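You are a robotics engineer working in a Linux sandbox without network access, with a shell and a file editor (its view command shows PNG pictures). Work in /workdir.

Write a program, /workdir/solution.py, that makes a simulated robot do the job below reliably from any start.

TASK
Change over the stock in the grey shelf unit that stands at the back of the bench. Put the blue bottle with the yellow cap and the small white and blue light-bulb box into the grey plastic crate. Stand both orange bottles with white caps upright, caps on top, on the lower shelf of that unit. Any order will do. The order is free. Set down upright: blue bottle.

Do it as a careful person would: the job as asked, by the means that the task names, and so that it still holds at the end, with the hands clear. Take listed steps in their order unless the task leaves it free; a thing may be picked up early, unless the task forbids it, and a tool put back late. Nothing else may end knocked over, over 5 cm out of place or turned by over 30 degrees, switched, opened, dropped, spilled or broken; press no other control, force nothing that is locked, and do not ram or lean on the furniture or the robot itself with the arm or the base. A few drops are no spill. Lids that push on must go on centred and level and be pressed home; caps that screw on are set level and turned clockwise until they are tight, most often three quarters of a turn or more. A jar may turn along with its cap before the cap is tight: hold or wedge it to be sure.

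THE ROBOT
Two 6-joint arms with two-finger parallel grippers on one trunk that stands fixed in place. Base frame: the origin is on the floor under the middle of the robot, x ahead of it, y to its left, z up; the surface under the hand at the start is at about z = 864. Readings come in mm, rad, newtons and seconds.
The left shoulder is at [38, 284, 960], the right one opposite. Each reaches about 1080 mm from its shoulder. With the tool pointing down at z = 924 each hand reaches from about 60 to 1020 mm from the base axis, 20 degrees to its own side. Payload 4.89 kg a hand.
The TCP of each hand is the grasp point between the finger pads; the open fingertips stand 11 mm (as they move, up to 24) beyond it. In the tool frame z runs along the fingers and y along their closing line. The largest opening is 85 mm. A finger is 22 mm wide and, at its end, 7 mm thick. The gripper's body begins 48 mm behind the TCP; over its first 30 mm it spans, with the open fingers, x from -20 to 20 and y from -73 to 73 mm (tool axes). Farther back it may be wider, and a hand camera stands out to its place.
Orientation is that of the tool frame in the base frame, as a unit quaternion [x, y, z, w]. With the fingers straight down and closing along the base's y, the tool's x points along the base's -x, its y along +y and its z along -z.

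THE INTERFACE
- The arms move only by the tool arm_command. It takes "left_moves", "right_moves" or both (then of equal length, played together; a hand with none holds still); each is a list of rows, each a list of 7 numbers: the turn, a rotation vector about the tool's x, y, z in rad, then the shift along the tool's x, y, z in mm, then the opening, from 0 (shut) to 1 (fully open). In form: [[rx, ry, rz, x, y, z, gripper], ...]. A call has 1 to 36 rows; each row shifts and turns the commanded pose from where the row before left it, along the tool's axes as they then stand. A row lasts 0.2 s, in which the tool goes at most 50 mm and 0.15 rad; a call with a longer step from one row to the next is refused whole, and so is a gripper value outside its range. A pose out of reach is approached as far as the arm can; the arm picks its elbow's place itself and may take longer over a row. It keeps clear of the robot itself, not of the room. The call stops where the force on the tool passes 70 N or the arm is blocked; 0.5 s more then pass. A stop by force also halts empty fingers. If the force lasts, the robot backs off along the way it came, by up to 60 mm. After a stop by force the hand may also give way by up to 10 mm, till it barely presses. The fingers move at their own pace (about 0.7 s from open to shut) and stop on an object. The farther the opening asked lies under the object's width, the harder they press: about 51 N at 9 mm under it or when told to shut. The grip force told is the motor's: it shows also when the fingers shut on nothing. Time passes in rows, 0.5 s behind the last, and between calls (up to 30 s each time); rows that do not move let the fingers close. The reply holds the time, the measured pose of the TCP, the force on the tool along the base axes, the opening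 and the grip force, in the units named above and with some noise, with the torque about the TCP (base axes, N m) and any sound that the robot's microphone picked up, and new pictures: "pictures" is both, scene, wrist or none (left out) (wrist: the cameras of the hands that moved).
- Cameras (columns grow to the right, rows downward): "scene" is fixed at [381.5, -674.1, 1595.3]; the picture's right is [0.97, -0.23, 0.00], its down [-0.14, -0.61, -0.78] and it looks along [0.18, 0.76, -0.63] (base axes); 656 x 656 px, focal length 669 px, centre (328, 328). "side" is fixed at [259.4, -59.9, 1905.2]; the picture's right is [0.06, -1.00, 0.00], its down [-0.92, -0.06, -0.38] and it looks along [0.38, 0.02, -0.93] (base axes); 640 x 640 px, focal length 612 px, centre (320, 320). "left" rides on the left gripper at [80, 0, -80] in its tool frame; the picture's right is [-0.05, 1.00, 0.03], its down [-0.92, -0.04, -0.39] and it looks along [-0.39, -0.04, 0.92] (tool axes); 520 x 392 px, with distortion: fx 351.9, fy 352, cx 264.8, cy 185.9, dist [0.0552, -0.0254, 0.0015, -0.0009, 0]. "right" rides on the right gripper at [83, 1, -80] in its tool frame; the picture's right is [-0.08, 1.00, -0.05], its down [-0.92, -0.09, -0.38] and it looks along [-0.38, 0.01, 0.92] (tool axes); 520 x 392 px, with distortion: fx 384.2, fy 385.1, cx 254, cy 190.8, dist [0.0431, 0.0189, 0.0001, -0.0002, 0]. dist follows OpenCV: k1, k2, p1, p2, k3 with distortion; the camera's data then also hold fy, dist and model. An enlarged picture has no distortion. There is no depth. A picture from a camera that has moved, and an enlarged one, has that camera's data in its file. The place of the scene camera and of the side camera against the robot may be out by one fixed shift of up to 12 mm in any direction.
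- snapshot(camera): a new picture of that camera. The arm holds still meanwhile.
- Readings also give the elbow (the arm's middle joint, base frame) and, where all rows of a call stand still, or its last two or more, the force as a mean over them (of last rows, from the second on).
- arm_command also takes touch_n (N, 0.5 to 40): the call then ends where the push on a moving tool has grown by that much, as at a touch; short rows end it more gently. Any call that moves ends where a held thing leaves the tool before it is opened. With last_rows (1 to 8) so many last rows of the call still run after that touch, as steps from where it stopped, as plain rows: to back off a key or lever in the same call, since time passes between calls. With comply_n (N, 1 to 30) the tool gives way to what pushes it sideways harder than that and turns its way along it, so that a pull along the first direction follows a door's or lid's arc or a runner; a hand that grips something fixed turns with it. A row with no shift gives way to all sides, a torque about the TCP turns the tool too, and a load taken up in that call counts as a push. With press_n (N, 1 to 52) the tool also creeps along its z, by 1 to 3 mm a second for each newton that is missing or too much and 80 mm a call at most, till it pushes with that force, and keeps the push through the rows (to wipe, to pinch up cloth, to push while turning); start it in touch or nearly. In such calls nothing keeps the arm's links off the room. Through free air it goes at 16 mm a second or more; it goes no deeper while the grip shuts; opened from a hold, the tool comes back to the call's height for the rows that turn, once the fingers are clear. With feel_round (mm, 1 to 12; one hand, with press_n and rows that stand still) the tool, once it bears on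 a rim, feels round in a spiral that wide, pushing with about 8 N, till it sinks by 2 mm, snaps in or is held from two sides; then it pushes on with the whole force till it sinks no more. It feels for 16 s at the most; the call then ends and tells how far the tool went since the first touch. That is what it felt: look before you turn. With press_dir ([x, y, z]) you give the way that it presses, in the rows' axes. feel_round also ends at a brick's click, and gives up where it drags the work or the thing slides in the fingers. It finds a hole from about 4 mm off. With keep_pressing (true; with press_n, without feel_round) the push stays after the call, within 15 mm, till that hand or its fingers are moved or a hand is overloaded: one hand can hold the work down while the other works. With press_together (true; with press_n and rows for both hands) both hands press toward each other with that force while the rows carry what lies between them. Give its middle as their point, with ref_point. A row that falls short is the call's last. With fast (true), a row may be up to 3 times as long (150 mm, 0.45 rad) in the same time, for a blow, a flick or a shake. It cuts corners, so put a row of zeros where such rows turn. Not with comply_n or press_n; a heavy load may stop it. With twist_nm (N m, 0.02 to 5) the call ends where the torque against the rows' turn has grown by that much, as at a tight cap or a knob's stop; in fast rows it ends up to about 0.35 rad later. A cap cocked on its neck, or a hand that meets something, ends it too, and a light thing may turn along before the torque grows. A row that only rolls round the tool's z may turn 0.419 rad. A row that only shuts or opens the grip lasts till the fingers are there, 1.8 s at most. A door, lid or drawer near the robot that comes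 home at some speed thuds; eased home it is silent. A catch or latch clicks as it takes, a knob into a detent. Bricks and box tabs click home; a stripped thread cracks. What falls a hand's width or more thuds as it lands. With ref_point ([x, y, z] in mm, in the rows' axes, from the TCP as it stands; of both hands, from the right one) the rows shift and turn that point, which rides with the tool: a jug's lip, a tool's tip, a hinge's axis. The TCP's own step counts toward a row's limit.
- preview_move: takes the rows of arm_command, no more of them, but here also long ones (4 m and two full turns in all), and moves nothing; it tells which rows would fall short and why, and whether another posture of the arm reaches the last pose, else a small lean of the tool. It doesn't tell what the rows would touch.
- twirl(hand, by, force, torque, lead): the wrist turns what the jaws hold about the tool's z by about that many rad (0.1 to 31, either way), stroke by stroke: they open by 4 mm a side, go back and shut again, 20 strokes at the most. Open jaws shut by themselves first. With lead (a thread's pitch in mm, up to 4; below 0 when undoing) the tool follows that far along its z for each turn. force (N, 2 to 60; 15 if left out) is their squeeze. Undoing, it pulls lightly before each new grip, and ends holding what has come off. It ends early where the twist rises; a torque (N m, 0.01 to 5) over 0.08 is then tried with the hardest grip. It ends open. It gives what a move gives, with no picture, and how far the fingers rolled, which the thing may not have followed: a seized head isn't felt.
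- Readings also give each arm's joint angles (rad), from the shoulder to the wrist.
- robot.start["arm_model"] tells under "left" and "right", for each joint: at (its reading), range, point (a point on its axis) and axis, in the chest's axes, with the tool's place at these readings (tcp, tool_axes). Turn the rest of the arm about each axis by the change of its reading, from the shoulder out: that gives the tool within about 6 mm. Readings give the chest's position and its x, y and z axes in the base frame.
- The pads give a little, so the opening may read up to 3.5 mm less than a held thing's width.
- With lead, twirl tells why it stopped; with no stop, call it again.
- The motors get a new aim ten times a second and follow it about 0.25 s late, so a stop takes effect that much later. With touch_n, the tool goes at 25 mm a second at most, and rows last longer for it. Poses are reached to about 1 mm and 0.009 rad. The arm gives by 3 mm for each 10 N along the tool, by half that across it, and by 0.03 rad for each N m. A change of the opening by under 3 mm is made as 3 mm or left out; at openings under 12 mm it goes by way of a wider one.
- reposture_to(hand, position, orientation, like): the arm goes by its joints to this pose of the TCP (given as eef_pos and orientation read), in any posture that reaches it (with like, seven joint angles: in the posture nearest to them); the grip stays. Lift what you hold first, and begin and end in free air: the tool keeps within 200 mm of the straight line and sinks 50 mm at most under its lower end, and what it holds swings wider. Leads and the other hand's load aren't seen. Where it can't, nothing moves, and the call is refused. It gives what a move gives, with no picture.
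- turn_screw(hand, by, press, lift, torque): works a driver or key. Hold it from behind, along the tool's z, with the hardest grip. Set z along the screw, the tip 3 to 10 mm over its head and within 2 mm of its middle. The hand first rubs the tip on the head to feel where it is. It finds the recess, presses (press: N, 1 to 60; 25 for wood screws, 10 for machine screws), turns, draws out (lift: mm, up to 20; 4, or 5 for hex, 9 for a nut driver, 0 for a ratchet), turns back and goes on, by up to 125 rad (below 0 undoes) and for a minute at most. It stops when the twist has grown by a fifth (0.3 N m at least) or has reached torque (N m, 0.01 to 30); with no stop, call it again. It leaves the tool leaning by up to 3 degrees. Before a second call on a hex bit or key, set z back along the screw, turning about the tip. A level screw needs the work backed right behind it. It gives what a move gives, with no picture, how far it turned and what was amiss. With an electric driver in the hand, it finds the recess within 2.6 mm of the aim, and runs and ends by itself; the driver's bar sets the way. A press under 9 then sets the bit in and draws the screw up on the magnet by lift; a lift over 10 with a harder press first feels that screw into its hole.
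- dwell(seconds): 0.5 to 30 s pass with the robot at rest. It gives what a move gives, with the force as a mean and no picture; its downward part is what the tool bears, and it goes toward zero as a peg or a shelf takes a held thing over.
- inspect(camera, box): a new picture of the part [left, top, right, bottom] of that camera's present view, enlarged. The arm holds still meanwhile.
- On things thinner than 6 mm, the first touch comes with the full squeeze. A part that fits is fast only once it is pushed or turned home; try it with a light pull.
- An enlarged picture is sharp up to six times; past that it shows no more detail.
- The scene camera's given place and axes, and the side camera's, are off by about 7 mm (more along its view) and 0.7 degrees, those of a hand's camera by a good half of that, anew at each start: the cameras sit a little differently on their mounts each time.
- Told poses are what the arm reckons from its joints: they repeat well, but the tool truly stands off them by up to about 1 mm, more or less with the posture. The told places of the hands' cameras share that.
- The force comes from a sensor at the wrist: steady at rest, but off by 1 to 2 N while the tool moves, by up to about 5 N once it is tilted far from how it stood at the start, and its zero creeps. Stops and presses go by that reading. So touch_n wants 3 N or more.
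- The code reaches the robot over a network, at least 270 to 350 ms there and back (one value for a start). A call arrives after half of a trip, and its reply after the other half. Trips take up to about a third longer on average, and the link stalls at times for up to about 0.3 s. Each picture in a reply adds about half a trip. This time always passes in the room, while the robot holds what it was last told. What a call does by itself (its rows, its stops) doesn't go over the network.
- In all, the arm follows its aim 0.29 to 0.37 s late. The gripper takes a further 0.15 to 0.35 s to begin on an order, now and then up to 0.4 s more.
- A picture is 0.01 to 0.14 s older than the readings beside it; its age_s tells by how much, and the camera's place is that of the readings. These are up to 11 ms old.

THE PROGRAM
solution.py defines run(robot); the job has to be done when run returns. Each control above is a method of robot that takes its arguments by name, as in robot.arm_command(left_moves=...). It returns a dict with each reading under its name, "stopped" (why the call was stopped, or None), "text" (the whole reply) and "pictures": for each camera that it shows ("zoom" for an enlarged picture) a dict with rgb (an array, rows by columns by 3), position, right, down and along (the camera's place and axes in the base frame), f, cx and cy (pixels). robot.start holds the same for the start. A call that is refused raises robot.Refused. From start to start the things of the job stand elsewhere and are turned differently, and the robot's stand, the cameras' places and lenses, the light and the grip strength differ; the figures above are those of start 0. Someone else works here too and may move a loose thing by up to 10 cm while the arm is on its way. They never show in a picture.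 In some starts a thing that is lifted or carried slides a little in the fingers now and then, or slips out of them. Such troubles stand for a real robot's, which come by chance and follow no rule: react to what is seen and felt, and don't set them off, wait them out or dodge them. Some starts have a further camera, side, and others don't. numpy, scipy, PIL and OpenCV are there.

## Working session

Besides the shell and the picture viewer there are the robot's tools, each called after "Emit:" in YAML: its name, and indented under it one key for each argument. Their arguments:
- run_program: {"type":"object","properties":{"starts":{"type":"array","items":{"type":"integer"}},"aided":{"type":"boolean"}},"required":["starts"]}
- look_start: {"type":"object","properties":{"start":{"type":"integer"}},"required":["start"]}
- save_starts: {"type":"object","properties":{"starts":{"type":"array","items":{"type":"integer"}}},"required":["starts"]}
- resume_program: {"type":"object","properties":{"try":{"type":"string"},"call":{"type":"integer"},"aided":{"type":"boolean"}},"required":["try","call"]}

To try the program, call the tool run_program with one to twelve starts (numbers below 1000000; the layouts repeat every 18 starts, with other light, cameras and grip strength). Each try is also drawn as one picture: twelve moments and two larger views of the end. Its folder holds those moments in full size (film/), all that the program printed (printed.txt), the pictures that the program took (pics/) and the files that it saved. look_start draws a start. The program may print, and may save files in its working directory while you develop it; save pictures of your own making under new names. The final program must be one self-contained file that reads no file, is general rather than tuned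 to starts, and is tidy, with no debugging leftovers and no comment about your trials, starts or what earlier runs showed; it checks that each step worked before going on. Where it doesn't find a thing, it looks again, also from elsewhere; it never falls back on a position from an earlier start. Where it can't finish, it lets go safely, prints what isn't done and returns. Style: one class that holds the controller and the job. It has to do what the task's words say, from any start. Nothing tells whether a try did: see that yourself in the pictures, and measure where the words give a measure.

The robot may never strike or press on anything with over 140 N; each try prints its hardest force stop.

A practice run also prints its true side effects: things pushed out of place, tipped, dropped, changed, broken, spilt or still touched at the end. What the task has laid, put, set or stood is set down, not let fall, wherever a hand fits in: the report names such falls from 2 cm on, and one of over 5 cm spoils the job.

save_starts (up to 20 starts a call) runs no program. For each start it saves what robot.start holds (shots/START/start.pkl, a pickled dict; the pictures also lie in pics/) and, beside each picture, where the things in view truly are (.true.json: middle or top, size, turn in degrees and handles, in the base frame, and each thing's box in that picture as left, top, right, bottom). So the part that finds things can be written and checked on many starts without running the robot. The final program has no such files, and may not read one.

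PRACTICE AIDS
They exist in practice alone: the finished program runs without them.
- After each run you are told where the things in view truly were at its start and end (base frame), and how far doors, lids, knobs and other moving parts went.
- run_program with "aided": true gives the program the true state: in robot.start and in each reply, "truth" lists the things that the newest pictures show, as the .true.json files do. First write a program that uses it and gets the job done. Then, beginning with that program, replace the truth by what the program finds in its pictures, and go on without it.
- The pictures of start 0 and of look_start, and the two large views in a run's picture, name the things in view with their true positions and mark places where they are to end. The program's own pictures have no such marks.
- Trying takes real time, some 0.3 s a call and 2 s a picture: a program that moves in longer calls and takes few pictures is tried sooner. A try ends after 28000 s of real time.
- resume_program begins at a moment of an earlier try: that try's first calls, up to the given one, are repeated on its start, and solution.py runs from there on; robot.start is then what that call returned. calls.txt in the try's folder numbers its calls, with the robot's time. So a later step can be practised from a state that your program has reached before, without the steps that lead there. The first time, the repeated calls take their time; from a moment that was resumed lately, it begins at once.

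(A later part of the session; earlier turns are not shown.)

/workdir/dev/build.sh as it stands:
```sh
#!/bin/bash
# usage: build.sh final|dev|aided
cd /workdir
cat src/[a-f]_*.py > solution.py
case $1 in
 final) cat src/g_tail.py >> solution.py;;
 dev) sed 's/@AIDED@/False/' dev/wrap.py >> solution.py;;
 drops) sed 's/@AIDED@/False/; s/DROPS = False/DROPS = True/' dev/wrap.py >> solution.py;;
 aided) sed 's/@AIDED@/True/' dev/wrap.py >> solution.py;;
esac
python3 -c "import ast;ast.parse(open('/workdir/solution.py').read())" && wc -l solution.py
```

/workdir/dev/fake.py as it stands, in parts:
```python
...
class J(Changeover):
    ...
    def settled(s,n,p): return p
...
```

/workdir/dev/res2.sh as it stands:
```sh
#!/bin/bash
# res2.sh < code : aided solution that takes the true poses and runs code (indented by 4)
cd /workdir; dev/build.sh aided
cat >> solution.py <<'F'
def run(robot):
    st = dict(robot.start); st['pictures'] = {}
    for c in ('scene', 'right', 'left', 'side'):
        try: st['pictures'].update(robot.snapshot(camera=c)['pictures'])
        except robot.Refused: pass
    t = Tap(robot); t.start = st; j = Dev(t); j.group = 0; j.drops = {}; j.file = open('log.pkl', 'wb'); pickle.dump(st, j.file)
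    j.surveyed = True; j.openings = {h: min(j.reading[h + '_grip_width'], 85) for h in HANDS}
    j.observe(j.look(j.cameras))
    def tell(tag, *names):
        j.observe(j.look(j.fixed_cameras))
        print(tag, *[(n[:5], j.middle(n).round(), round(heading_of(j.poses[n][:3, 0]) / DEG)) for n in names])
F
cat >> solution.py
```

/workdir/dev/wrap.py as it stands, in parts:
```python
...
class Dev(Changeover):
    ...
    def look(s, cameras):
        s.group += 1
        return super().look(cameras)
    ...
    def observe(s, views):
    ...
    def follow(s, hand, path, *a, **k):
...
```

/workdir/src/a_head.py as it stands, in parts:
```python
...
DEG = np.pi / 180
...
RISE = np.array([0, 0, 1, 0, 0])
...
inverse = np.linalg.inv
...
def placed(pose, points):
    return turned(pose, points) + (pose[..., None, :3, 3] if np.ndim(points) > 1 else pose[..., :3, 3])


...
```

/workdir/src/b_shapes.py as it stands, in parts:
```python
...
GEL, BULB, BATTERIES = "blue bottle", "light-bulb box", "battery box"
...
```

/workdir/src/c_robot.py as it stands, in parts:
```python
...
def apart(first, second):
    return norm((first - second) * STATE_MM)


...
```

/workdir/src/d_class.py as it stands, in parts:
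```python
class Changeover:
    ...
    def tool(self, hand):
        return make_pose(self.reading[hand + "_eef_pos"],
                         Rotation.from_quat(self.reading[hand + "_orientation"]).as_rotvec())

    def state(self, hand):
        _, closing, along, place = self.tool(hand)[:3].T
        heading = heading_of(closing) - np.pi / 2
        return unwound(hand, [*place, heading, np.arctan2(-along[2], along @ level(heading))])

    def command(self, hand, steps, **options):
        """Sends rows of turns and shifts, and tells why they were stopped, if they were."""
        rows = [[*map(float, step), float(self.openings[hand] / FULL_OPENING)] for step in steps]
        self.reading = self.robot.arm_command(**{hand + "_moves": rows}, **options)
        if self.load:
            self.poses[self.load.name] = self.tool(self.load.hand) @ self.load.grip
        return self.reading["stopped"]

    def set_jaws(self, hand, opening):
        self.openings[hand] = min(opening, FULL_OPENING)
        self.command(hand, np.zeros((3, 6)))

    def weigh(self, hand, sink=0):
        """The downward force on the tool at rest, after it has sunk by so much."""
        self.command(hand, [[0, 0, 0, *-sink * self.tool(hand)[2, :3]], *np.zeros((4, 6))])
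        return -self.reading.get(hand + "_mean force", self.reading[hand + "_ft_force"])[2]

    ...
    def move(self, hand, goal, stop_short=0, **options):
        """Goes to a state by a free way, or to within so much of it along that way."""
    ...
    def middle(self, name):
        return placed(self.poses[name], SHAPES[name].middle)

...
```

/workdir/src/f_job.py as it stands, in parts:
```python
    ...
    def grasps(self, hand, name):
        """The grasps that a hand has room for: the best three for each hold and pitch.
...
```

Emit:
resume_program:
  try: "041_start5054"
  call: 63
  aided: true

```text
start 5054: the program ran to its end; ended at 230 s after 35 calls; force stops 0; side effects: tote was pushed out of place; bath cleaner was dropped, not set down; picture: runs/045_start5054/film.png
truly, at the start (base frame, mm): bathroom cleaner bottle middle [446.0, 175.0, 898.0], turned 172.0 degrees; lower display shelf top [967.0, 122.0, 934.0], turned -90.0 degrees; boxed bulb middle [968.0, -110.0, 991.0], turned -138.0 degrees; tote top [498.0, 168.0, 876.0], turned -98.0 degrees; toilet gel bottle middle [955.0, 122.0, 1028.0], turned 3.0 degrees; bathroom cleaner bottle middle [645.0, -144.0, 977.0], turned 151.0 degrees; bathroom cleaner cap middle [645.0, -144.0, 1078.0], turned 151.0 degrees; bathroom cleaner cap middle [432.0, 75.0, 898.0], turned 172.0 degrees; grey tote middle [498.0, 168.0, 919.0], turned -98.0 degrees; battery box middle [484.0, -268.0, 884.0], turned -90.0 degrees
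truly, at the end (base frame, mm): bathroom cleaner bottle middle [409.0, 203.0, 898.0], turned 147.0 degrees; lower display shelf top [967.0, 122.0, 934.0], turned -90.0 degrees; boxed bulb middle [968.0, -110.0, 991.0], turned -138.0 degrees; tote top [446.0, 162.0, 876.0], turned -111.0 degrees; toilet gel bottle middle [955.0, 122.0, 1028.0], turned 3.0 degrees; bathroom cleaner bottle middle [645.0, -144.0, 977.0], turned 151.0 degrees; bathroom cleaner cap middle [354.0, 118.0, 898.0], turned 147.0 degrees; grey tote middle [446.0, 162.0, 919.0], turned -111.0 degrees; left bench drawer middle [470.0, 46.0, 744.0], slid to 0.0 (shut 0.0, open 330.0); kitchen scale middle [680.0, -735.0, 873.0], turned -90.0 degrees; clear key middle [797.0, -381.0, 966.0], slid to -0.0 (shut 0.0, open 2.0)
truly, parts that move: clear key slides from 0 (shut) to 2 (open) mm: -0 at the start, -0 to -0 on the way, -0 at the end; left bench drawer slides from 0 (shut) to 330 (open) mm: 0 at the start, 0 to 0 on the way, 0 at the end; order carton front flap turns from -90 (shut) to 60 (open) degrees: 6 at the start, 6 to 6 on the way, 6 at the end
   g1 missing {'battery box'}
start ('secon', array([451., 197., 898.]), 152) ('crate', array([497., 168., 919.]), -98)
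touch stopped in row 11 (left hand): -12.2 [0.7, 0.2, 0.6]
drag 6 90 None [ 43.  -22.4 -25.5] [-0.3, -0.1, -0.4]
   g3 missing set()
after ('secon', array([449., 198., 898.]), 152) ('crate', array([497., 168., 919.]), -98)
   point moved [-2.  1.  0.]
touch stopped in row 11 (left hand): -12.0 [0.4, 0.6, 0.2]
drag 12 90 None [-39.8  22.1 -13.7] [5.5, -2.1, 13.0]
   g4 #19 moved second  [-24.1  11.    0. ] tilt 2.5 yaw -3
   g4 #19 moved crate [-19.   2.   0.] tilt 0.0 yaw -3
after ('secon', array([425., 209., 898.]), 149) ('crate', array([478., 170., 919.]), -101)
   point moved [-25.  12.   0.]
touch stopped in row 10 (left hand): -12.1 [0.6, 0.0, 0.9]
drag 20 90 None [ 42.9 -24.  -16.5] [0.4, 1.0, 15.5]
after ('secon', array([434., 203., 898.]), 156) ('crate', array([478., 170., 919.]), -101)
   point moved [13. -8.  0.]
touch stopped in row 8 (left hand):  -7.6 [0.9, -0.5, 0.0]
drag 12 60 None [-42.   18.  -12.8] [7.3, -3.4, 9.4]
   g6 #31 moved second  [-26.3  -1.8   0. ] tilt 9.1 yaw -9
   g6 #31 moved crate [-32.  -8.   0.] tilt 0.0 yaw -10
after ('secon', array([408., 201., 898.]), 147) ('crate', array([446., 162., 919.]), -111)
   point moved [-31.   1.   0.]
```

```bash
cd /workdir; dev/res2.sh <<'E'
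    n = BULB; h = 'left'; j.openings[h] = 85
    def rel(tag):
        j.observe(j.look(['scene']))
        print(tag, 'box in tool', placed(inverse(j.tool(h)), j.middle(n)).round(), 'z', j.middle(n)[2].round(), j.reading[h + '_ft_force'], j.reading[h + '_grip_width'], j.reading[h + '_grip_force'])
    rel('start')
    for d in (4, 4, 4, -12, -10):
        j.weigh(h, d); rel(f'sink {d}')
E
```

```text
1490 solution.py
```

Emit:
resume_program:
  try: "041_start5054"
  call: 264
  aided: true

```text
start 5054: the program ran to its end; ended at 528 s after 19 calls; force stops 0; side effects: bath cleaner was dropped, not set down; picture: runs/046_start5054/film.png
truly, at the start (base frame, mm): bathroom cleaner bottle middle [446.0, 175.0, 898.0], turned 172.0 degrees; lower display shelf top [967.0, 122.0, 934.0], turned -90.0 degrees; boxed bulb middle [968.0, -110.0, 991.0], turned -138.0 degrees; tote top [498.0, 168.0, 876.0], turned -98.0 degrees; toilet gel bottle middle [955.0, 122.0, 1028.0], turned 3.0 degrees; bathroom cleaner bottle middle [645.0, -144.0, 977.0], turned 151.0 degrees; bathroom cleaner cap middle [645.0, -144.0, 1078.0], turned 151.0 degrees; bathroom cleaner cap middle [432.0, 75.0, 898.0], turned 172.0 degrees; grey tote middle [498.0, 168.0, 919.0], turned -98.0 degrees; battery box middle [484.0, -268.0, 884.0], turned -90.0 degrees
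truly, at the end (base frame, mm): bathroom cleaner bottle middle [452.0, 199.0, 898.0], turned 152.0 degrees; lower display shelf top [967.0, 122.0, 934.0], turned -90.0 degrees; boxed bulb middle [567.0, 184.0, 933.0]; tote top [497.0, 168.0, 876.0], turned -98.0 degrees; toilet gel bottle middle [553.0, 58.0, 970.0], turned -57.0 degrees; bathroom cleaner bottle middle [942.0, 103.0, 1047.0], turned 150.0 degrees; grey tote middle [497.0, 168.0, 919.0], turned -98.0 degrees; toilet gel cap middle [553.0, 58.0, 1071.0], turned -57.0 degrees; bathroom cleaner cap middle [403.0, 110.0, 898.0], turned 152.0 degrees; left bench drawer middle [470.0, 46.0, 744.0], slid to 0.0 (shut 0.0, open 330.0); bathroom cleaner cap middle [942.0, 103.0, 1148.0], turned 150.0 degrees
truly, parts that move: clear key slides from 0 (shut) to 2 (open) mm: -0 at the start, -0 to -0 on the way, -0 at the end; left bench drawer slides from 0 (shut) to 330 (open) mm: 0 at the start, 0 to 0 on the way, 0 at the end; print key slides from 0 (shut) to 2 (open) mm: -0 at the start, -0 to -0 on the way, -0 at the end; labeller roll lid turns from 0 (shut) to 105 (open) degrees: -0 at the start, -0 to -0 on the way, -0 at the end
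   g1 missing {'battery box'}
start box in tool [-6.  1. 34.] z 933.0 [-0.7, 0.4, 0.0] 85.1 0.1
sink 4 box in tool [-5.  1. 31.] z 933.0 [0.0, 0.5, -0.2] 85.1 0.0
sink 4 box in tool [-4.  1. 27.] z 933.0 [0.2, 0.3, 0.0] 85.1 0.0
sink 4 box in tool [-3.  1. 24.] z 933.0 [-0.3, 0.2, 0.0] 85.1 0.0
sink -12 box in tool [-7.  1. 35.] z 933.0 [-0.3, 0.1, -0.9] 85.1 0.0
sink -10 box in tool [-9.  1. 44.] z 933.0 [-0.6, 0.7, -0.6] 85.1 0.1
```

```bash
cd /workdir; dev/res2.sh <<'E'
    n = BULB; h = 'left'; j.openings[h] = 85
    wf = lambda: '%.1f/%.1f' % (j.reading[h + '_grip_width'], j.reading[h + '_grip_force'])
    def rel():
        j.poses.update(j.look(['scene'])[0].truth)
        return placed(inverse(j.tool(h)), j.middle(n)).round()
    for k in range(9):
        out = []
        j.set_jaws(h, 66); j.set_jaws(h, 54.5); out.append(wf())
        j.weigh(h, -12); out.append(wf())
        for w in (51.2, 47.9)[:k % 3]:
            j.set_jaws(h, w); out.append(wf())
        j.weigh(h, 6); j.weigh(h, 4); j.weigh(h, 3); out.append(wf()); out.append(j.reading[h + '_ft_force'][2])
        j.set_jaws(h, j.reading[h + '_grip_width'] + 9); j.set_jaws(h, 85)
        r = rel(); print(k, *out, r)
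        if abs(r[1]) > 8:
            for d in (4, 4, 4, -12, -10, 10):
                j.weigh(h, d); print('   sink', d, j.reading[h + '_ft_force'], rel(), j.middle(n)[2])
            break
        j.weigh(h, -1)
E
```

```text
1490 solution.py
```

Emit:
resume_program:
  try: "041_start5054"
  call: 264
  aided: true

```text
start 5054: the program ran to its end; ended at 700 s after 107 calls; force stops 0; side effects: bath cleaner was dropped, not set down; picture: runs/047_start5054/film.png
truly, at the start (base frame, mm): bathroom cleaner bottle middle [446.0, 175.0, 898.0], turned 172.0 degrees; lower display shelf top [967.0, 122.0, 934.0], turned -90.0 degrees; boxed bulb middle [968.0, -110.0, 991.0], turned -138.0 degrees; tote top [498.0, 168.0, 876.0], turned -98.0 degrees; toilet gel bottle middle [955.0, 122.0, 1028.0], turned 3.0 degrees; bathroom cleaner bottle middle [645.0, -144.0, 977.0], turned 151.0 degrees; bathroom cleaner cap middle [645.0, -144.0, 1078.0], turned 151.0 degrees; bathroom cleaner cap middle [432.0, 75.0, 898.0], turned 172.0 degrees; grey tote middle [498.0, 168.0, 919.0], turned -98.0 degrees; battery box middle [484.0, -268.0, 884.0], turned -90.0 degrees
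truly, at the end (base frame, mm): bathroom cleaner bottle middle [452.0, 199.0, 898.0], turned 152.0 degrees; lower display shelf top [967.0, 122.0, 934.0], turned -90.0 degrees; boxed bulb middle [565.0, 185.0, 933.0]; tote top [497.0, 168.0, 876.0], turned -98.0 degrees; toilet gel bottle middle [553.0, 58.0, 970.0], turned -57.0 degrees; bathroom cleaner bottle middle [942.0, 103.0, 1047.0], turned 150.0 degrees; grey tote middle [497.0, 168.0, 919.0], turned -98.0 degrees; toilet gel cap middle [553.0, 58.0, 1071.0], turned -57.0 degrees; bathroom cleaner cap middle [403.0, 110.0, 898.0], turned 152.0 degrees; left bench drawer middle [470.0, 46.0, 744.0], slid to 0.0 (shut 0.0, open 330.0); bathroom cleaner cap middle [942.0, 103.0, 1148.0], turned 150.0 degrees
truly, parts that move: left bench drawer slides from 0 (shut) to 330 (open) mm: 0 at the start, 0 to 0 on the way, 0 at the end
   g1 missing {'battery box'}
0 55.0/1.2 55.0/0.5 55.0/1.1 2.3 [-6.  0. 33.]
1 55.0/4.4 55.0/3.7 51.5/6.4 51.5/6.6 3.7 [-5. -0. 34.]
2 54.7/3.2 54.7/3.1 51.8/6.1 49.3/9.9 49.3/10.3 3.2 [-5.  1. 34.]
3 54.7/3.3 54.7/4.2 54.7/3.2 2.8 [-4.  0. 34.]
4 54.1/5.1 54.1/5.1 51.8/6.1 51.8/5.9 2.7 [-3.  1. 34.]
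5 55.7/2.5 55.7/2.7 51.8/6.9 49.3/6.0 49.3/6.5 3.8 [-3.  0. 34.]
6 55.0/1.0 55.0/1.0 55.0/1.0 1.5 [-5.  0. 34.]
7 55.0/4.4 55.0/3.9 51.2/6.4 51.5/6.2 3.9 [-4.  0. 34.]
8 54.7/2.8 54.7/2.2 51.8/6.1 49.3/9.5 49.3/9.8 3.5 [-4.  1. 34.]
```

```bash
cd /workdir; dev/res2.sh <<'E'
    n = BULB; h = 'left'; j.openings[h] = 54.5
    wf = lambda: '%.1f/%.1f' % (j.reading[h + '_grip_width'], j.reading[h + '_grip_force'])
    def rel():
        j.poses.update(j.look(['scene'])[0].truth)
        return placed(inverse(j.tool(h)), j.middle(n)).round()
    print(robot.start['text'][-200:], wf(), rel())
    for k in range(8):
        out = []
        if k:
            j.set_jaws(h, 66); j.set_jaws(h, 54.5); out.append(wf())
            j.weigh(h, -12); out.append(wf())
            j.command(h, [[0, 0, .08 * (-1) ** k, 0, 5 * (-1) ** (k + 1), 0]] * 3); out.append(wf())
        for w in (51.2, 47.9, 44.6, 41.3)[:2 + k % 3]:
            j.set_jaws(h, w); out.append(wf())
        j.weigh(h, 6); j.weigh(h, 4); j.weigh(h, 3); out.append(wf()); out.append(j.reading[h + '_ft_force'][2])
        j.set_jaws(h, j.reading[h + '_grip_width'] + 9); out.append(wf()); j.set_jaws(h, 85)
        r = rel(); print(k, *out, r)
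        if abs(r[1]) > 8:
            for d in (4, 4, 4, -12, -10, 10):
                j.weigh(h, d); print('   sink', d, j.reading[h + '_ft_force'], rel(), j.middle(n)[2])
            break
        j.weigh(h, -1)
E
```

```text
1490 solution.py
```

Emit:
resume_program:
  try: "041_start5054"
  call: 253
  aided: true

```text
start 5054: the program ran to its end; ended at 516 s after 29 calls; force stops 1, the hardest at 98 N; side effects: bath cleaner was dropped, not set down; picture: runs/048_start5054/film.png
truly, at the start (base frame, mm): bathroom cleaner bottle middle [446.0, 175.0, 898.0], turned 172.0 degrees; lower display shelf top [967.0, 122.0, 934.0], turned -90.0 degrees; boxed bulb middle [968.0, -110.0, 991.0], turned -138.0 degrees; tote top [498.0, 168.0, 876.0], turned -98.0 degrees; toilet gel bottle middle [955.0, 122.0, 1028.0], turned 3.0 degrees; bathroom cleaner bottle middle [645.0, -144.0, 977.0], turned 151.0 degrees; bathroom cleaner cap middle [645.0, -144.0, 1078.0], turned 151.0 degrees; bathroom cleaner cap middle [432.0, 75.0, 898.0], turned 172.0 degrees; grey tote middle [498.0, 168.0, 919.0], turned -98.0 degrees; battery box middle [484.0, -268.0, 884.0], turned -90.0 degrees
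truly, at the end (base frame, mm): bathroom cleaner bottle middle [451.0, 199.0, 898.0], turned 151.0 degrees; lower display shelf top [967.0, 122.0, 934.0], turned -90.0 degrees; boxed bulb middle [572.0, 206.0, 933.0]; tote top [494.0, 168.0, 876.0], turned -99.0 degrees; toilet gel bottle middle [759.0, 54.0, 886.0], turned -79.0 degrees; bathroom cleaner bottle middle [943.0, 104.0, 1047.0], turned 151.0 degrees; bathroom cleaner cap middle [943.0, 104.0, 1148.0], turned 151.0 degrees; toilet gel cap middle [660.0, 34.0, 886.0], turned -79.0 degrees
truly, parts that move: clear key slides from 0 (shut) to 2 (open) mm: -0 at the start, -0 to -0 on the way, -0 at the end; print key slides from 0 (shut) to 2 (open) mm: -0 at the start, -0 to -0 on the way, -0 at the end; left bench drawer slides from 0 (shut) to 330 (open) mm: 0 at the start, 0 to 0 on the way, 0 at the end; labeller roll lid turns from 0 (shut) to 105 (open) degrees: -0 at the start, -0 to -0 on the way, -0 at the end
   g1 missing {'battery box'}
llow a turn about the tool's z of: [3.665, -2.443]
chest position: [-0.2, 0.2, 959.8]
chest axes: [[1.0, 0.0, 0.0004], [0.0, 1.0, -0.0002], [-0.0004, 0.0002, 1.0]]
stops so far: 1, the hardest at 98 N 54.1/0.0 [274. 244. 152.]
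0 50.9/0.1 47.7/0.0 47.7/0.1 -0.6 57.0/0.0 [274. 237. 138.]
   sink 4 [-9.2, 4.0, -2.2] [274. 238. 135.] 933.0
   sink 4 [-6.0, 2.8, 5.2] [273. 240. 135.] 933.0
   sink 4 [-4.5, 2.0, 10.1] [273. 241. 133.] 933.0
   sink -12 [-10.7, 2.2, -7.4] [274. 237. 137.] 933.0
   sink -10 [-16.1, 2.9, -17.7] [277. 232. 147.] 933.0
   sink 10 [-12.2, 0.8, -4.2] [276. 238. 137.] 933.0
```

```bash
cd /workdir; sed -i 's/^        if k:$/        if True:/; s/; j.openings\[h\] = 54.5$/; j.openings[h] = 85/; s/for k in range(8):$/for k in range(12):/' solution.py; tail -22 solution.py | head -8
```

```text
    n = BULB; h = 'left'; j.openings[h] = 85
    wf = lambda: '%.1f/%.1f' % (j.reading[h + '_grip_width'], j.reading[h + '_grip_force'])
    def rel():
        j.poses.update(j.look(['scene'])[0].truth)
        return placed(inverse(j.tool(h)), j.middle(n)).round()
    print(robot.start['text'][-200:], wf(), rel())
    for k in range(12):
        out = []
```

Emit:
resume_program:
  try: "041_start5054"
  call: 264
  aided: true

```text
start 5054: the program ran to its end; ended at 553 s after 33 calls; force stops 0; side effects: bulb box is still touched; bath cleaner was dropped, not set down; picture: runs/049_start5054/film.png
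truly, at the start (base frame, mm): bathroom cleaner bottle middle [446.0, 175.0, 898.0], turned 172.0 degrees; lower display shelf top [967.0, 122.0, 934.0], turned -90.0 degrees; boxed bulb middle [968.0, -110.0, 991.0], turned -138.0 degrees; tote top [498.0, 168.0, 876.0], turned -98.0 degrees; toilet gel bottle middle [955.0, 122.0, 1028.0], turned 3.0 degrees; bathroom cleaner bottle middle [645.0, -144.0, 977.0], turned 151.0 degrees; bathroom cleaner cap middle [645.0, -144.0, 1078.0], turned 151.0 degrees; bathroom cleaner cap middle [432.0, 75.0, 898.0], turned 172.0 degrees; grey tote middle [498.0, 168.0, 919.0], turned -98.0 degrees; battery box middle [484.0, -268.0, 884.0], turned -90.0 degrees
truly, at the end (base frame, mm): bathroom cleaner bottle middle [452.0, 199.0, 898.0], turned 152.0 degrees; lower display shelf top [967.0, 122.0, 934.0], turned -90.0 degrees; boxed bulb middle [563.0, 149.0, 936.0]; tote top [497.0, 168.0, 876.0], turned -98.0 degrees; toilet gel bottle middle [553.0, 58.0, 970.0], turned -57.0 degrees; bathroom cleaner bottle middle [942.0, 103.0, 1047.0], turned 150.0 degrees; grey tote middle [497.0, 168.0, 919.0], turned -98.0 degrees; toilet gel cap middle [553.0, 58.0, 1071.0], turned -57.0 degrees; bathroom cleaner cap middle [403.0, 110.0, 898.0], turned 152.0 degrees; left bench drawer middle [470.0, 46.0, 744.0], slid to 0.0 (shut 0.0, open 330.0); bathroom cleaner cap middle [942.0, 103.0, 1148.0], turned 150.0 degrees
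truly, parts that move: left bench drawer slides from 0 (shut) to 330 (open) mm: 0 at the start, 0 to 0 on the way, 0 at the end
   g1 missing {'battery box'}
]
right_elbow: [28.1, -357.1, 1379.0]
left joints allow a turn about the tool's z of: [3.142, -2.793]
chest position: [0.1, -0.0, 959.8]
chest axes: [[1.0, 0.0, 0.0], [0.0, 1.0, 0.0], [0.0, 0.0, 1.0]] 85.1/0.1 [-6.  1. 34.]
0 55.0/1.2 55.0/0.5 55.0/0.9 51.5/6.4 49.3/8.8 49.6/9.2 3.9 58.2/0.3 [ -6. -15.  33.]
   sink 4 [-0.3, 0.5, 0.6] [ -5. -16.  29.] 935.0
   sink 4 [-0.2, 0.6, 1.4] [ -4. -17.  26.] 935.0
   sink 4 [-0.1, -0.7, 2.6] [ -4. -16.  25.] 933.0
   sink -12 [0.3, -0.6, -0.6] [ -8. -18.  32.] 936.0
   sink -10 [-0.3, 0.2, 0.3] [ -9. -18.  41.] 936.0
   sink 10 [-0.5, -0.5, 1.2] [ -7. -18.  32.] 936.0
```

```bash
cd /workdir; python3 - <<'E'
s=open('solution.py').read()
old=s[s.index("            for d in (4, 4, 4, -12, -10, 10):"):s.index("            break\n        j.weigh(h, -1)")]
open('/tmp/cling.py','w').write(s.replace(old,'@@\n'))
open('solution.py','w').write(s.replace(old,'''            for w in (60, 56, 56):
                j.set_jaws(h, w); a = wf(); r = rel(); j.set_jaws(h, 85); print('   regrip', a, r, rel(), j.middle(n)[2])
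            for d in (-10,) * 6:
                j.weigh(h, d); print('   sink', d, j.reading[h + '_ft_force'], rel(), j.middle(n)[2])
'''))
E
```

```text
(no output)
```

Emit:
resume_program:
  try: "041_start5054"
  call: 264
  aided: true

```text
start 5054: the program ran to its end; ended at 598 s after 59 calls; force stops 0; side effects: bath cleaner was dropped, not set down; picture: runs/050_start5054/film.png
truly, at the start (base frame, mm): bathroom cleaner bottle middle [446.0, 175.0, 898.0], turned 172.0 degrees; lower display shelf top [967.0, 122.0, 934.0], turned -90.0 degrees; boxed bulb middle [968.0, -110.0, 991.0], turned -138.0 degrees; tote top [498.0, 168.0, 876.0], turned -98.0 degrees; toilet gel bottle middle [955.0, 122.0, 1028.0], turned 3.0 degrees; bathroom cleaner bottle middle [645.0, -144.0, 977.0], turned 151.0 degrees; bathroom cleaner cap middle [645.0, -144.0, 1078.0], turned 151.0 degrees; bathroom cleaner cap middle [432.0, 75.0, 898.0], turned 172.0 degrees; grey tote middle [498.0, 168.0, 919.0], turned -98.0 degrees; battery box middle [484.0, -268.0, 884.0], turned -90.0 degrees
truly, at the end (base frame, mm): bathroom cleaner bottle middle [452.0, 199.0, 898.0], turned 152.0 degrees; lower display shelf top [967.0, 122.0, 934.0], turned -90.0 degrees; boxed bulb middle [569.0, 161.0, 933.0]; tote top [497.0, 168.0, 876.0], turned -98.0 degrees; toilet gel bottle middle [553.0, 58.0, 970.0], turned -57.0 degrees; bathroom cleaner bottle middle [942.0, 103.0, 1047.0], turned 150.0 degrees; toilet gel cap middle [553.0, 58.0, 1071.0], turned -57.0 degrees; grey tote middle [497.0, 168.0, 919.0], turned -98.0 degrees; bathroom cleaner cap middle [403.0, 110.0, 898.0], turned 152.0 degrees; left bench drawer middle [470.0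, 46.0, 744.0], slid to 0.0 (shut 0.0, open 330.0); bathroom cleaner cap middle [942.0, 103.0, 1148.0], turned 150.0 degrees
truly, parts that move: left bench drawer slides from 0 (shut) to 330 (open) mm: 0 at the start, 0 to 0 on the way, 0 at the end
   g1 missing {'battery box'}
]
right_elbow: [28.1, -357.1, 1379.0]
left joints allow a turn about the tool's z of: [3.142, -2.793]
chest position: [0.1, -0.0, 959.8]
chest axes: [[1.0, 0.0, 0.0], [0.0, 1.0, 0.0], [0.0, 0.0, 1.0]] 85.1/0.1 [-6.  1. 34.]
0 55.0/1.2 55.0/0.5 55.0/0.9 51.5/6.4 49.3/8.7 49.3/8.9 4.2 58.2/0.0 [-6. -2. 37.]
1 54.7/1.9 54.7/2.3 54.7/1.8 51.8/6.1 49.3/6.1 46.4/10.9 46.4/11.1 5.4 55.0/0.2 [ -6. -19.  29.]
   regrip 60.5/0.9 [-6. -7. 35.] [ -6. -20.  29.] 940.0
   regrip 56.3/0.9 [-6. -5. 37.] [ -6. -20.  29.] 940.0
   regrip 56.3/1.5 [-7. -5. 36.] [ -7. -19.  28.] 940.0
   sink -10 [-0.5, -0.1, -0.9] [ -9. -19.  40.] 935.0
   sink -10 [-0.3, 0.2, 0.1] [-12. -19.  50.] 935.0
   sink -10 [-0.5, -0.6, -0.2] [-15. -19.  60.] 935.0
   sink -10 [-1.3, 0.0, -0.6] [-18. -22.  71.] 933.0
   sink -10 [-0.3, 0.1, -0.3] [-20. -22.  81.] 933.0
   sink -10 [-0.4, 0.7, -0.5] [-23. -22.  91.] 933.0
```

```bash
cd /workdir; grep -H -E "let go|slack" runs/*/printed.txt | sed 's/runs\///; s/\/printed.txt//' | cut -c1-110; echo; grep -l "light" runs/*/printed.txt | wc -l; grep -h -E "^   w " runs/*/printed.txt | tr '\n' ';'; echo; grep -H -E "not in the hand|left the tool" runs/*/printed.txt | grep -v "^runs/0[0-9][0-9]_start20[0-2]" | sed 's/runs\///; s/\/printed.txt//' | cut -c1-120 | tail -30
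```

```text
017_start402:   slack #50+4 0.0 76.2 > 0.0 75.1
017_start402:   slack #163+1 29.6 0.1 > 29.6 95.3
017_start402:   slack #222+4 0.0 73.9 > 0.0 73.4
017_start403:   slack #49+4 0.0 59.5 > 0.0 60.2
017_start403:   slack #175+4 0.0 62.9 > 0.0 63.7
017_start404:   slack #50+4 0.0 36.6 > 0.0 36.1
017_start405:   slack #50+4 0.0 27.0 > 0.0 27.0
017_start405:   slack #154+4 54.5 0.0 > 41.2 0.1
017_start406:   slack #50+4 0.0 56.5 > 0.0 56.7
017_start406:   slack #130+4 54.4 0.0 > 41.2 0.0
018_start512:   slack #314+4 0.0 16.9 > 0.0 16.6
024_start522:   let go #0+12 aside 2.2 set()
025_start615:   let go #69+13 aside 6.9 set()
025_start618:   let go #66+6 aside -6.4 set()
025_start623:   slack #196+1 54.4 1.7 > 51.1 3.3
025_start625:   slack #203+1 54.5 1.8 > 51.5 4.4
037_start2035:   let go #121+11 aside -6.0 set()

87
   w 50.2 N 7.8;   w 48.1 N 2.2;   w 55.1 N 6.9;   w 53.3 N 5.8;   w 56.0 N 4.7;   w 48.8 N 4.9;   w 55.2 N 5.6;   w 54.8 N 5.5;   w 54.7 N 5.5;   w 55.2 N 4.8;   w 55.3 N 5.0;   w 55.9 N 5.3;   w 54.7 N 4.0;   w 54.8 N 4.0;   w 51.1 N 2.7;   w 56.8 N 3.3;   w 55.2 N 3.9;   w 55.3 N 3.4;   w 55.1 N 3.4;   w 54.8 N 3.8;   w 53.2 N 3.4;
017_start403:carry: the blue bottle is not in the hand
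017_start404:transfer: the first orange bottle is not in the hand
017_start404:   #173 STOP stopped in row 1 (left hand): the held thing left the tool; the commanded pose is now the meas
017_start405:transfer: the second orange bottle is not in the hand
017_start405:carry: left the tool
017_start405:   #154 STOP stopped in row 8 (left hand): the held thing left the tool; the commanded pose is now the meas
017_start405:carry: stopped in row 8 (left hand): the held thing left the tool; the commanded pose is now the measured o
017_start405:carry: the light-bulb box is not in the hand
017_start406:transfer: the second orange bottle is not in the hand
017_start406:carry: left the tool
017_start406:carry: the light-bulb box is not in the hand
018_start512:   #314 STOP stopped in row 6 (right hand): the held thing left the tool; the commanded pose is now the mea
018_start512:carry: stopped in row 6 (right hand): the held thing left the tool; the commanded pose is now the measured 
018_start512:carry: the blue bottle is not in the hand
018_start522:   #155 STOP stopped in row 5 (right hand): the held thing left the tool; the commanded pose is now the mea
018_start522:carry: stopped in row 5 (right hand): the held thing left the tool; the commanded pose is now the measured 
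018_start523:   #98 STOP stopped in row 7 (right hand): the held thing left the tool; the commanded pose is now the meas
018_start523:carry: stopped in row 7 (right hand): the held thing left the tool; the commanded pose is now the measured 
029_start703:carry: stopped in row 5 (right hand): the held thing left the tool; the commanded pose is now the measured 
029_start703:carry: the blue bottle is not in the hand
029_start708:carry: stopped in row 5 (right hand): the held thing left the tool; the commanded pose is now the measured 
029_start708:carry: the first orange bottle is not in the hand
029_start708:carry: stopped in row 6 (right hand): the held thing left the tool; the commanded pose is now the measured 
029_start708:carry: the first orange bottle is not in the hand
035_start902:carry: stopped in row 7 (left hand): the held thing left the tool; the commanded pose is now the measured o
039_start919:pick: the second orange bottle is not in the hand
039_start923:carry: stopped in row 7 (right hand): the held thing left the tool; the commanded pose is now the measured 
039_start923:carry: the second orange bottle is not in the hand
041_start5054:pick: the second orange bottle is not in the hand
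043_start5054:stopped in row 21 (left hand): the held thing left the tool; the commanded pose is now the measured one
```

```bash
cd /workdir; cat > /tmp/c2.txt <<'E'
    n = BULB; h = 'left'; j.openings[h] = 85
    wf = lambda: '%.0f/%.1f' % (j.reading[h + '_grip_width'], j.reading[h + '_grip_force'])
    def rel():
        j.poses.update(j.look(['scene'])[0].truth)
        return placed(inverse(j.tool(h)), j.middle(n)).round()
    home = j.middle(n)
    j.command(h, [[0, 0, 0, 0, 0, -10]] * 7)
    for k in range(12):
        rel(); j.poses[n] = j.settled(n, j.poses[n][None])[0]
        want = (90, 45)[k % 2] * DEG
        gs = [g for g in j.grasps(h, n) if abs(g.state[4] - want) < .01 and g.hold.point[2] == 85 and not g.turn]
        if not gs: print(k, 'no grasp'); continue
        g = max(gs, key=lambda g: g.merit - apart(g.state, j.state(h)) / 200)
        j.move(h, g.state); out = []
        for w in (66, 54.5, 51.2, 47.9, 44.6):
            j.set_jaws(h, w); out.append(wf())
        j.weigh(h, -12); back = (home - j.middle(n)) * (1, 1, 0)
        j.command(h, [[0, 0, 0, *(back / 3 @ j.tool(h)[:3, :3])]] * 3); out.append(wf())
        j.weigh(h, 9); j.weigh(h, 4)
        j.set_jaws(h, j.reading[h + '_grip_width'] + 9); j.set_jaws(h, 85)
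        r = rel(); print(k, round(want / DEG), *out[1:], r)
        j.command(h, [[0, 0, 0, 0, 0, -5]] * 12)
        if abs(r[1]) > 8:
            q = rel(); print('   back', q, j.middle(n)[2])
            if q[2] - r[2] < 30: break
E
dev/res2.sh < /tmp/c2.txt
```

```text
1490 solution.py
```

Emit:
resume_program:
  try: "041_start5054"
  call: 264
  aided: true

```text
start 5054: the program ran to its end; ended at 548 s after 25 calls; force stops 0; side effects: bulb box is still touched; bath cleaner was dropped, not set down; picture: runs/051_start5054/film.png
truly, at the start (base frame, mm): bathroom cleaner bottle middle [446.0, 175.0, 898.0], turned 172.0 degrees; lower display shelf top [967.0, 122.0, 934.0], turned -90.0 degrees; boxed bulb middle [968.0, -110.0, 991.0], turned -138.0 degrees; tote top [498.0, 168.0, 876.0], turned -98.0 degrees; toilet gel bottle middle [955.0, 122.0, 1028.0], turned 3.0 degrees; bathroom cleaner bottle middle [645.0, -144.0, 977.0], turned 151.0 degrees; bathroom cleaner cap middle [645.0, -144.0, 1078.0], turned 151.0 degrees; bathroom cleaner cap middle [432.0, 75.0, 898.0], turned 172.0 degrees; grey tote middle [498.0, 168.0, 919.0], turned -98.0 degrees; battery box middle [484.0, -268.0, 884.0], turned -90.0 degrees
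truly, at the end (base frame, mm): bathroom cleaner bottle middle [452.0, 199.0, 898.0], turned 152.0 degrees; lower display shelf top [967.0, 122.0, 934.0], turned -90.0 degrees; boxed bulb middle [566.0, 174.0, 1000.0]; tote top [497.0, 168.0, 876.0], turned -98.0 degrees; toilet gel bottle middle [553.0, 58.0, 970.0], turned -57.0 degrees; bathroom cleaner bottle middle [942.0, 103.0, 1047.0], turned 150.0 degrees; toilet gel cap middle [553.0, 58.0, 1071.0], turned -57.0 degrees; grey tote middle [497.0, 168.0, 919.0], turned -98.0 degrees; bathroom cleaner cap middle [403.0, 110.0, 898.0], turned 152.0 degrees; left bench drawer middle [470.0, 46.0, 744.0], slid to 0.0 (shut 0.0, open 330.0); bathroom cleaner cap middle [942.0, 103.0, 1148.0], turned 150.0 degrees
truly, parts that move: left bench drawer slides from 0 (shut) to 330 (open) mm: 0 at the start, 0 to 0 on the way, 0 at the end
   g1 missing {'battery box'}
0 90 56/1.2 52/5.7 50/9.7 47/17.6 47/15.9 [  1. -17.  26.]
   back [  1. -18.  25.] 1000.0
```

```bash
cd /workdir; python3 - <<'E'
s=open('/tmp/c2.txt').read()
s=s.replace("            if q[2] - r[2] < 30: break\n","""            if q[2] - r[2] < 30:
                j.command(h, [[0, 0, 0, 0, 0, 5]] * 12)
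                s0 = j.state(h)
                st = j.follow(h, np.linspace(s0, s0 - 35 * RISE, 10), 2, touch_n=6)
                print('   sunk', (j.state(h) - s0)[2].round(), j.reading[h + '_ft_force'], rel(), j.middle(n)[2])
                j.command(h, [[0, 0, 0, 0, np.sign(r[1]) * 3, 0]] * 5)
                print('   aside', j.reading[h + '_ft_force'], rel(), j.middle(n)[2])
                j.command(h, [[0, 0, 0, 0, 0, -5]] * 18)
                q = rel(); print('   back', q, j.middle(n)[2])
                if q[2] - r[2] < 30: break
""")
open('/tmp/c3.txt','w').write(s)
E
dev/res2.sh < /tmp/c3.txt
```

```text
1490 solution.py
```

Emit:
resume_program:
  try: "041_start5054"
  call: 264
  aided: true

```text
start 5054: the program ran to its end; ended at 894 s after 189 calls; force stops 0; side effects: bath cleaner was dropped, not set down; picture: runs/052_start5054/film.png
truly, at the start (base frame, mm): bathroom cleaner bottle middle [446.0, 175.0, 898.0], turned 172.0 degrees; lower display shelf top [967.0, 122.0, 934.0], turned -90.0 degrees; boxed bulb middle [968.0, -110.0, 991.0], turned -138.0 degrees; tote top [498.0, 168.0, 876.0], turned -98.0 degrees; toilet gel bottle middle [955.0, 122.0, 1028.0], turned 3.0 degrees; bathroom cleaner bottle middle [645.0, -144.0, 977.0], turned 151.0 degrees; bathroom cleaner cap middle [645.0, -144.0, 1078.0], turned 151.0 degrees; bathroom cleaner cap middle [432.0, 75.0, 898.0], turned 172.0 degrees; grey tote middle [498.0, 168.0, 919.0], turned -98.0 degrees; battery box middle [484.0, -268.0, 884.0], turned -90.0 degrees
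truly, at the end (base frame, mm): bathroom cleaner bottle middle [452.0, 200.0, 898.0], turned 152.0 degrees; lower display shelf top [967.0, 122.0, 934.0], turned -90.0 degrees; boxed bulb middle [571.0, 190.0, 933.0]; tote top [497.0, 169.0, 876.0], turned -98.0 degrees; toilet gel bottle middle [553.0, 59.0, 970.0], turned -57.0 degrees; bathroom cleaner bottle middle [942.0, 103.0, 1047.0], turned 150.0 degrees; grey tote middle [497.0, 169.0, 919.0], turned -98.0 degrees; toilet gel cap middle [553.0, 59.0, 1071.0], turned -57.0 degrees; bathroom cleaner cap middle [404.0, 111.0, 898.0], turned 152.0 degrees; left bench drawer middle [470.0, 46.0, 744.0], slid to 0.0 (shut 0.0, open 330.0)
truly, parts that move: left bench drawer slides from 0 (shut) to 330 (open) mm: 0 at the start, 0 to 0 on the way, 0 at the end
   g1 missing {'battery box'}
0 90 56/2.3 52/6.1 50/6.7 47/16.8 47/11.6 [ 1. -1. 35.]
1 45 56/1.3 52/6.0 49/8.5 47/16.3 47/11.5 [18. -1. 30.]
2 90 53/4.7 51/5.8 49/10.8 47/11.9 47/12.4 [ 1. -0. 33.]
3 45 55/2.2 52/5.6 49/8.8 47/12.1 47/11.2 [19. -0. 24.]
4 90 55/1.6 52/4.7 48/7.1 46/10.2 46/8.7 [-1. -1. 35.]
   #85 STOP stopped in row 3 (left hand): the held thing left the tool; the commanded pose is now the measured one
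5 45 54/2.0 50/0.3 49/2.3 46/10.1 46/9.4 [17. -1. 26.]
6 90 55/1.2 51/5.8 49/6.8 46/12.5 46/10.7 [-2. -0. 35.]
7 45 56/1.7 52/5.8 49/6.0 47/13.5 47/12.8 [20. -1. 28.]
8 90 55/2.5 52/5.5 49/10.8 47/12.6 47/11.6 [ 3. -2. 35.]
9 45 55/2.5 52/5.6 49/5.3 47/14.0 46/12.6 [19. -1. 28.]
10 90 55/2.5 52/6.4 49/10.8 47/11.9 47/11.1 [ 2. -3. 34.]
11 45 54/3.1 52/5.4 49/5.7 47/13.8 47/12.9 [18. -1. 28.]
```

```bash
cd /workdir; cat > /tmp/c4.txt <<'E'
    n = BULB; h = 'left'; j.openings[h] = 85
    def rel():
        j.poses.update(j.look(['scene'])[0].truth)
        return placed(inverse(j.tool(h)), j.middle(n)).round()
    home = j.middle(n)
    j.command(h, [[0, 0, 0, 0, 0, -10]] * 7)
    for k in range(24):
        rel(); j.poses[n] = j.settled(n, j.poses[n][None])[0]
        want = (90, 90, 45)[k // 4 % 3] * DEG
        gs = [g for g in j.grasps(h, n) if abs(g.state[4] - want) < .01 and g.hold.point[2] == 85 and not g.turn]
        if not gs: print(k, 'no grasp'); continue
        g = max(gs, key=lambda g: g.merit - apart(g.state, j.state(h)) / 200)
        j.move(h, g.state)
        for w in (66, 54.5): j.set_jaws(h, w)
        j.weigh(h, -12); back = (home - j.middle(n)) * (1, 1, 0)
        j.command(h, [[0, 0, 0, *(back / 3 @ j.tool(h)[:3, :3])]] * 3)
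        for w in (51.2, 47.9, 44.6): j.set_jaws(h, w)
        j.weigh(h, 9); j.weigh(h, 4)
        j.set_jaws(h, j.reading[h + '_grip_width'] + 9); j.set_jaws(h, 85)
        r = rel()
        if abs(r[1]) > 8:
            print(k, round(want / DEG), r)
            s0 = j.state(h)
            st = j.follow(h, np.linspace(s0, s0 - 35 * RISE, 10), 2, touch_n=6)
            print('   sunk', (j.state(h) - s0)[2].round(), j.reading[h + '_ft_force'], rel(), j.middle(n)[2])
            j.command(h, [[0, 0, 0, 0, np.sign(r[1]) * 3, 0]] * 4)
            print('   aside', j.reading[h + '_ft_force'], rel(), j.middle(n)[2])
            j.follow(h, np.linspace(j.state(h), j.state(h) + (s0 - j.state(h)) * RISE, 10), 5)
            print('   up', rel(), j.middle(n)[2])
        j.command(h, [[0, 0, 0, 0, 0, -5]] * 12)
        if abs(r[1]) > 8:
            q = rel(); print('   back', q, j.middle(n)[2])
            if q[2] - r[2] < 30: break
E
dev/res2.sh < /tmp/c4.txt
```

```text
1490 solution.py
```

Emit:
resume_program:
  try: "041_start5054"
  call: 264
  aided: true

```text
start 5054: the program ran to its end; ended at 1299 s after 418 calls; force stops 0; side effects: bath cleaner was dropped, not set down; picture: runs/053_start5054/film.png
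truly, at the start (base frame, mm): bathroom cleaner bottle middle [446.0, 175.0, 898.0], turned 172.0 degrees; lower display shelf top [967.0, 122.0, 934.0], turned -90.0 degrees; boxed bulb middle [968.0, -110.0, 991.0], turned -138.0 degrees; tote top [498.0, 168.0, 876.0], turned -98.0 degrees; toilet gel bottle middle [955.0, 122.0, 1028.0], turned 3.0 degrees; bathroom cleaner bottle middle [645.0, -144.0, 977.0], turned 151.0 degrees; bathroom cleaner cap middle [645.0, -144.0, 1078.0], turned 151.0 degrees; bathroom cleaner cap middle [432.0, 75.0, 898.0], turned 172.0 degrees; grey tote middle [498.0, 168.0, 919.0], turned -98.0 degrees; battery box middle [484.0, -268.0, 884.0], turned -90.0 degrees
truly, at the end (base frame, mm): bathroom cleaner bottle middle [452.0, 199.0, 898.0], turned 151.0 degrees; lower display shelf top [967.0, 122.0, 934.0], turned -90.0 degrees; boxed bulb middle [531.0, 172.0, 933.0]; tote top [497.0, 168.0, 876.0], turned -98.0 degrees; toilet gel bottle middle [553.0, 58.0, 970.0], turned -57.0 degrees; bathroom cleaner bottle middle [942.0, 103.0, 1047.0], turned 150.0 degrees; grey tote middle [497.0, 168.0, 919.0], turned -98.0 degrees; toilet gel cap middle [553.0, 58.0, 1071.0], turned -57.0 degrees; bathroom cleaner cap middle [403.0, 110.0, 898.0], turned 151.0 degrees; left bench drawer middle [470.0, 46.0, 744.0], slid to 0.0 (shut 0.0, open 330.0)
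truly, parts that move: left bench drawer slides from 0 (shut) to 330 (open) mm: 0 at the start, 0 to 0 on the way, 0 at the end
   g1 missing {'battery box'}
2 90 [ 1. 20. 32.]
   #50 STOP stopped in row 5 (left hand): the force on the tool changed by as much as was asked; the commanded pose now lies on the row's line, as far along as th
   sunk -9.0 [0.5, 1.6, 3.2] [ 2. 20. 29.] 933.0
   aside [0.3, -1.2, 1.0] [-1. 13. 28.] 933.0
   up [-1. 13. 38.] 933.0
   back [-0. 12. 98.] 933.0
9 45 [25. 19. 21.]
   #162 STOP stopped in row 6 (left hand): the force on the tool changed by as much as was asked; the commanded pose now lies on the row's line, as far along as th
   sunk -13.0 [-0.2, 0.6, 3.7] [21. 17. 16.] 933.0
   aside [0.6, -0.1, 2.7] [20. 11. 15.] 934.0
   up [30. 11. 22.] 934.0
   back [33. 11. 81.] 933.0
12 90 [  4. -18.  33.]
   #214 STOP stopped in row 9 (left hand): the force on the tool changed by as much as was asked; the commanded pose now lies on the row's line, as far along as th
   sunk -12.0 [-0.3, -1.2, 3.0] [  4. -18.  21.] 933.0
   aside [0.6, -0.2, 0.0] [ 4. -8. 20.] 933.0
   up [ 4. -8. 34.] 933.0
   back [ 3. -8. 94.] 933.0
16 90 [  4. -19.  31.]
   #281 STOP stopped in row 7 (left hand): the force on the tool changed by as much as was asked; the commanded pose now lies on the row's line, as far along as th
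   sunk -15.0 [-0.4, 0.5, 3.0] [  4. -18.  24.] 933.0
   aside [1.2, 0.5, -0.4] [ 4. -9. 23.] 933.0
   up [ 5. -8. 39.] 933.0
   back [ 4. -8. 99.] 933.0
17 90 [  9. -16.  30.]
   #303 STOP stopped in row 8 (left hand): the force on the tool changed by as much as was asked; the commanded pose now lies on the row's line, as far along as th
   sunk -14.0 [-0.7, 0.1, 4.0] [ 13. -16.  23.] 933.0
   aside [1.9, -0.1, -0.2] [13. -6. 22.] 933.0
   up [13. -6. 38.] 933.0
   back [13. -6. 98.] 933.0
19 90 [  2. -17.  39.]
   #340 STOP stopped in row 8 (left hand): the force on the tool changed by as much as was asked; the commanded pose now lies on the row's line, as far along as th
   sunk -16.0 [-0.1, -0.4, 2.7] [  3. -19.  25.] 932.0
   aside [0.5, 0.2, 0.4] [ 3. -8. 22.] 933.0
   up [ 3. -8. 40.] 933.0
   back [  2.  -8. 100.] 933.0
23 45 [ 24. -19.  21.]
   #407 STOP stopped in row 6 (left hand): the force on the tool changed by as much as was asked; the commanded pose now lies on the row's line, as far along as th
   sunk -11.0 [-0.7, -0.6, 2.8] [ 21. -19.  16.] 933.0
   aside [0.6, 0.3, 1.0] [ 20. -13.  14.] 934.0
   up [ 29. -12.  22.] 933.0
   back [ 34. -16.  79.] 933.0
```

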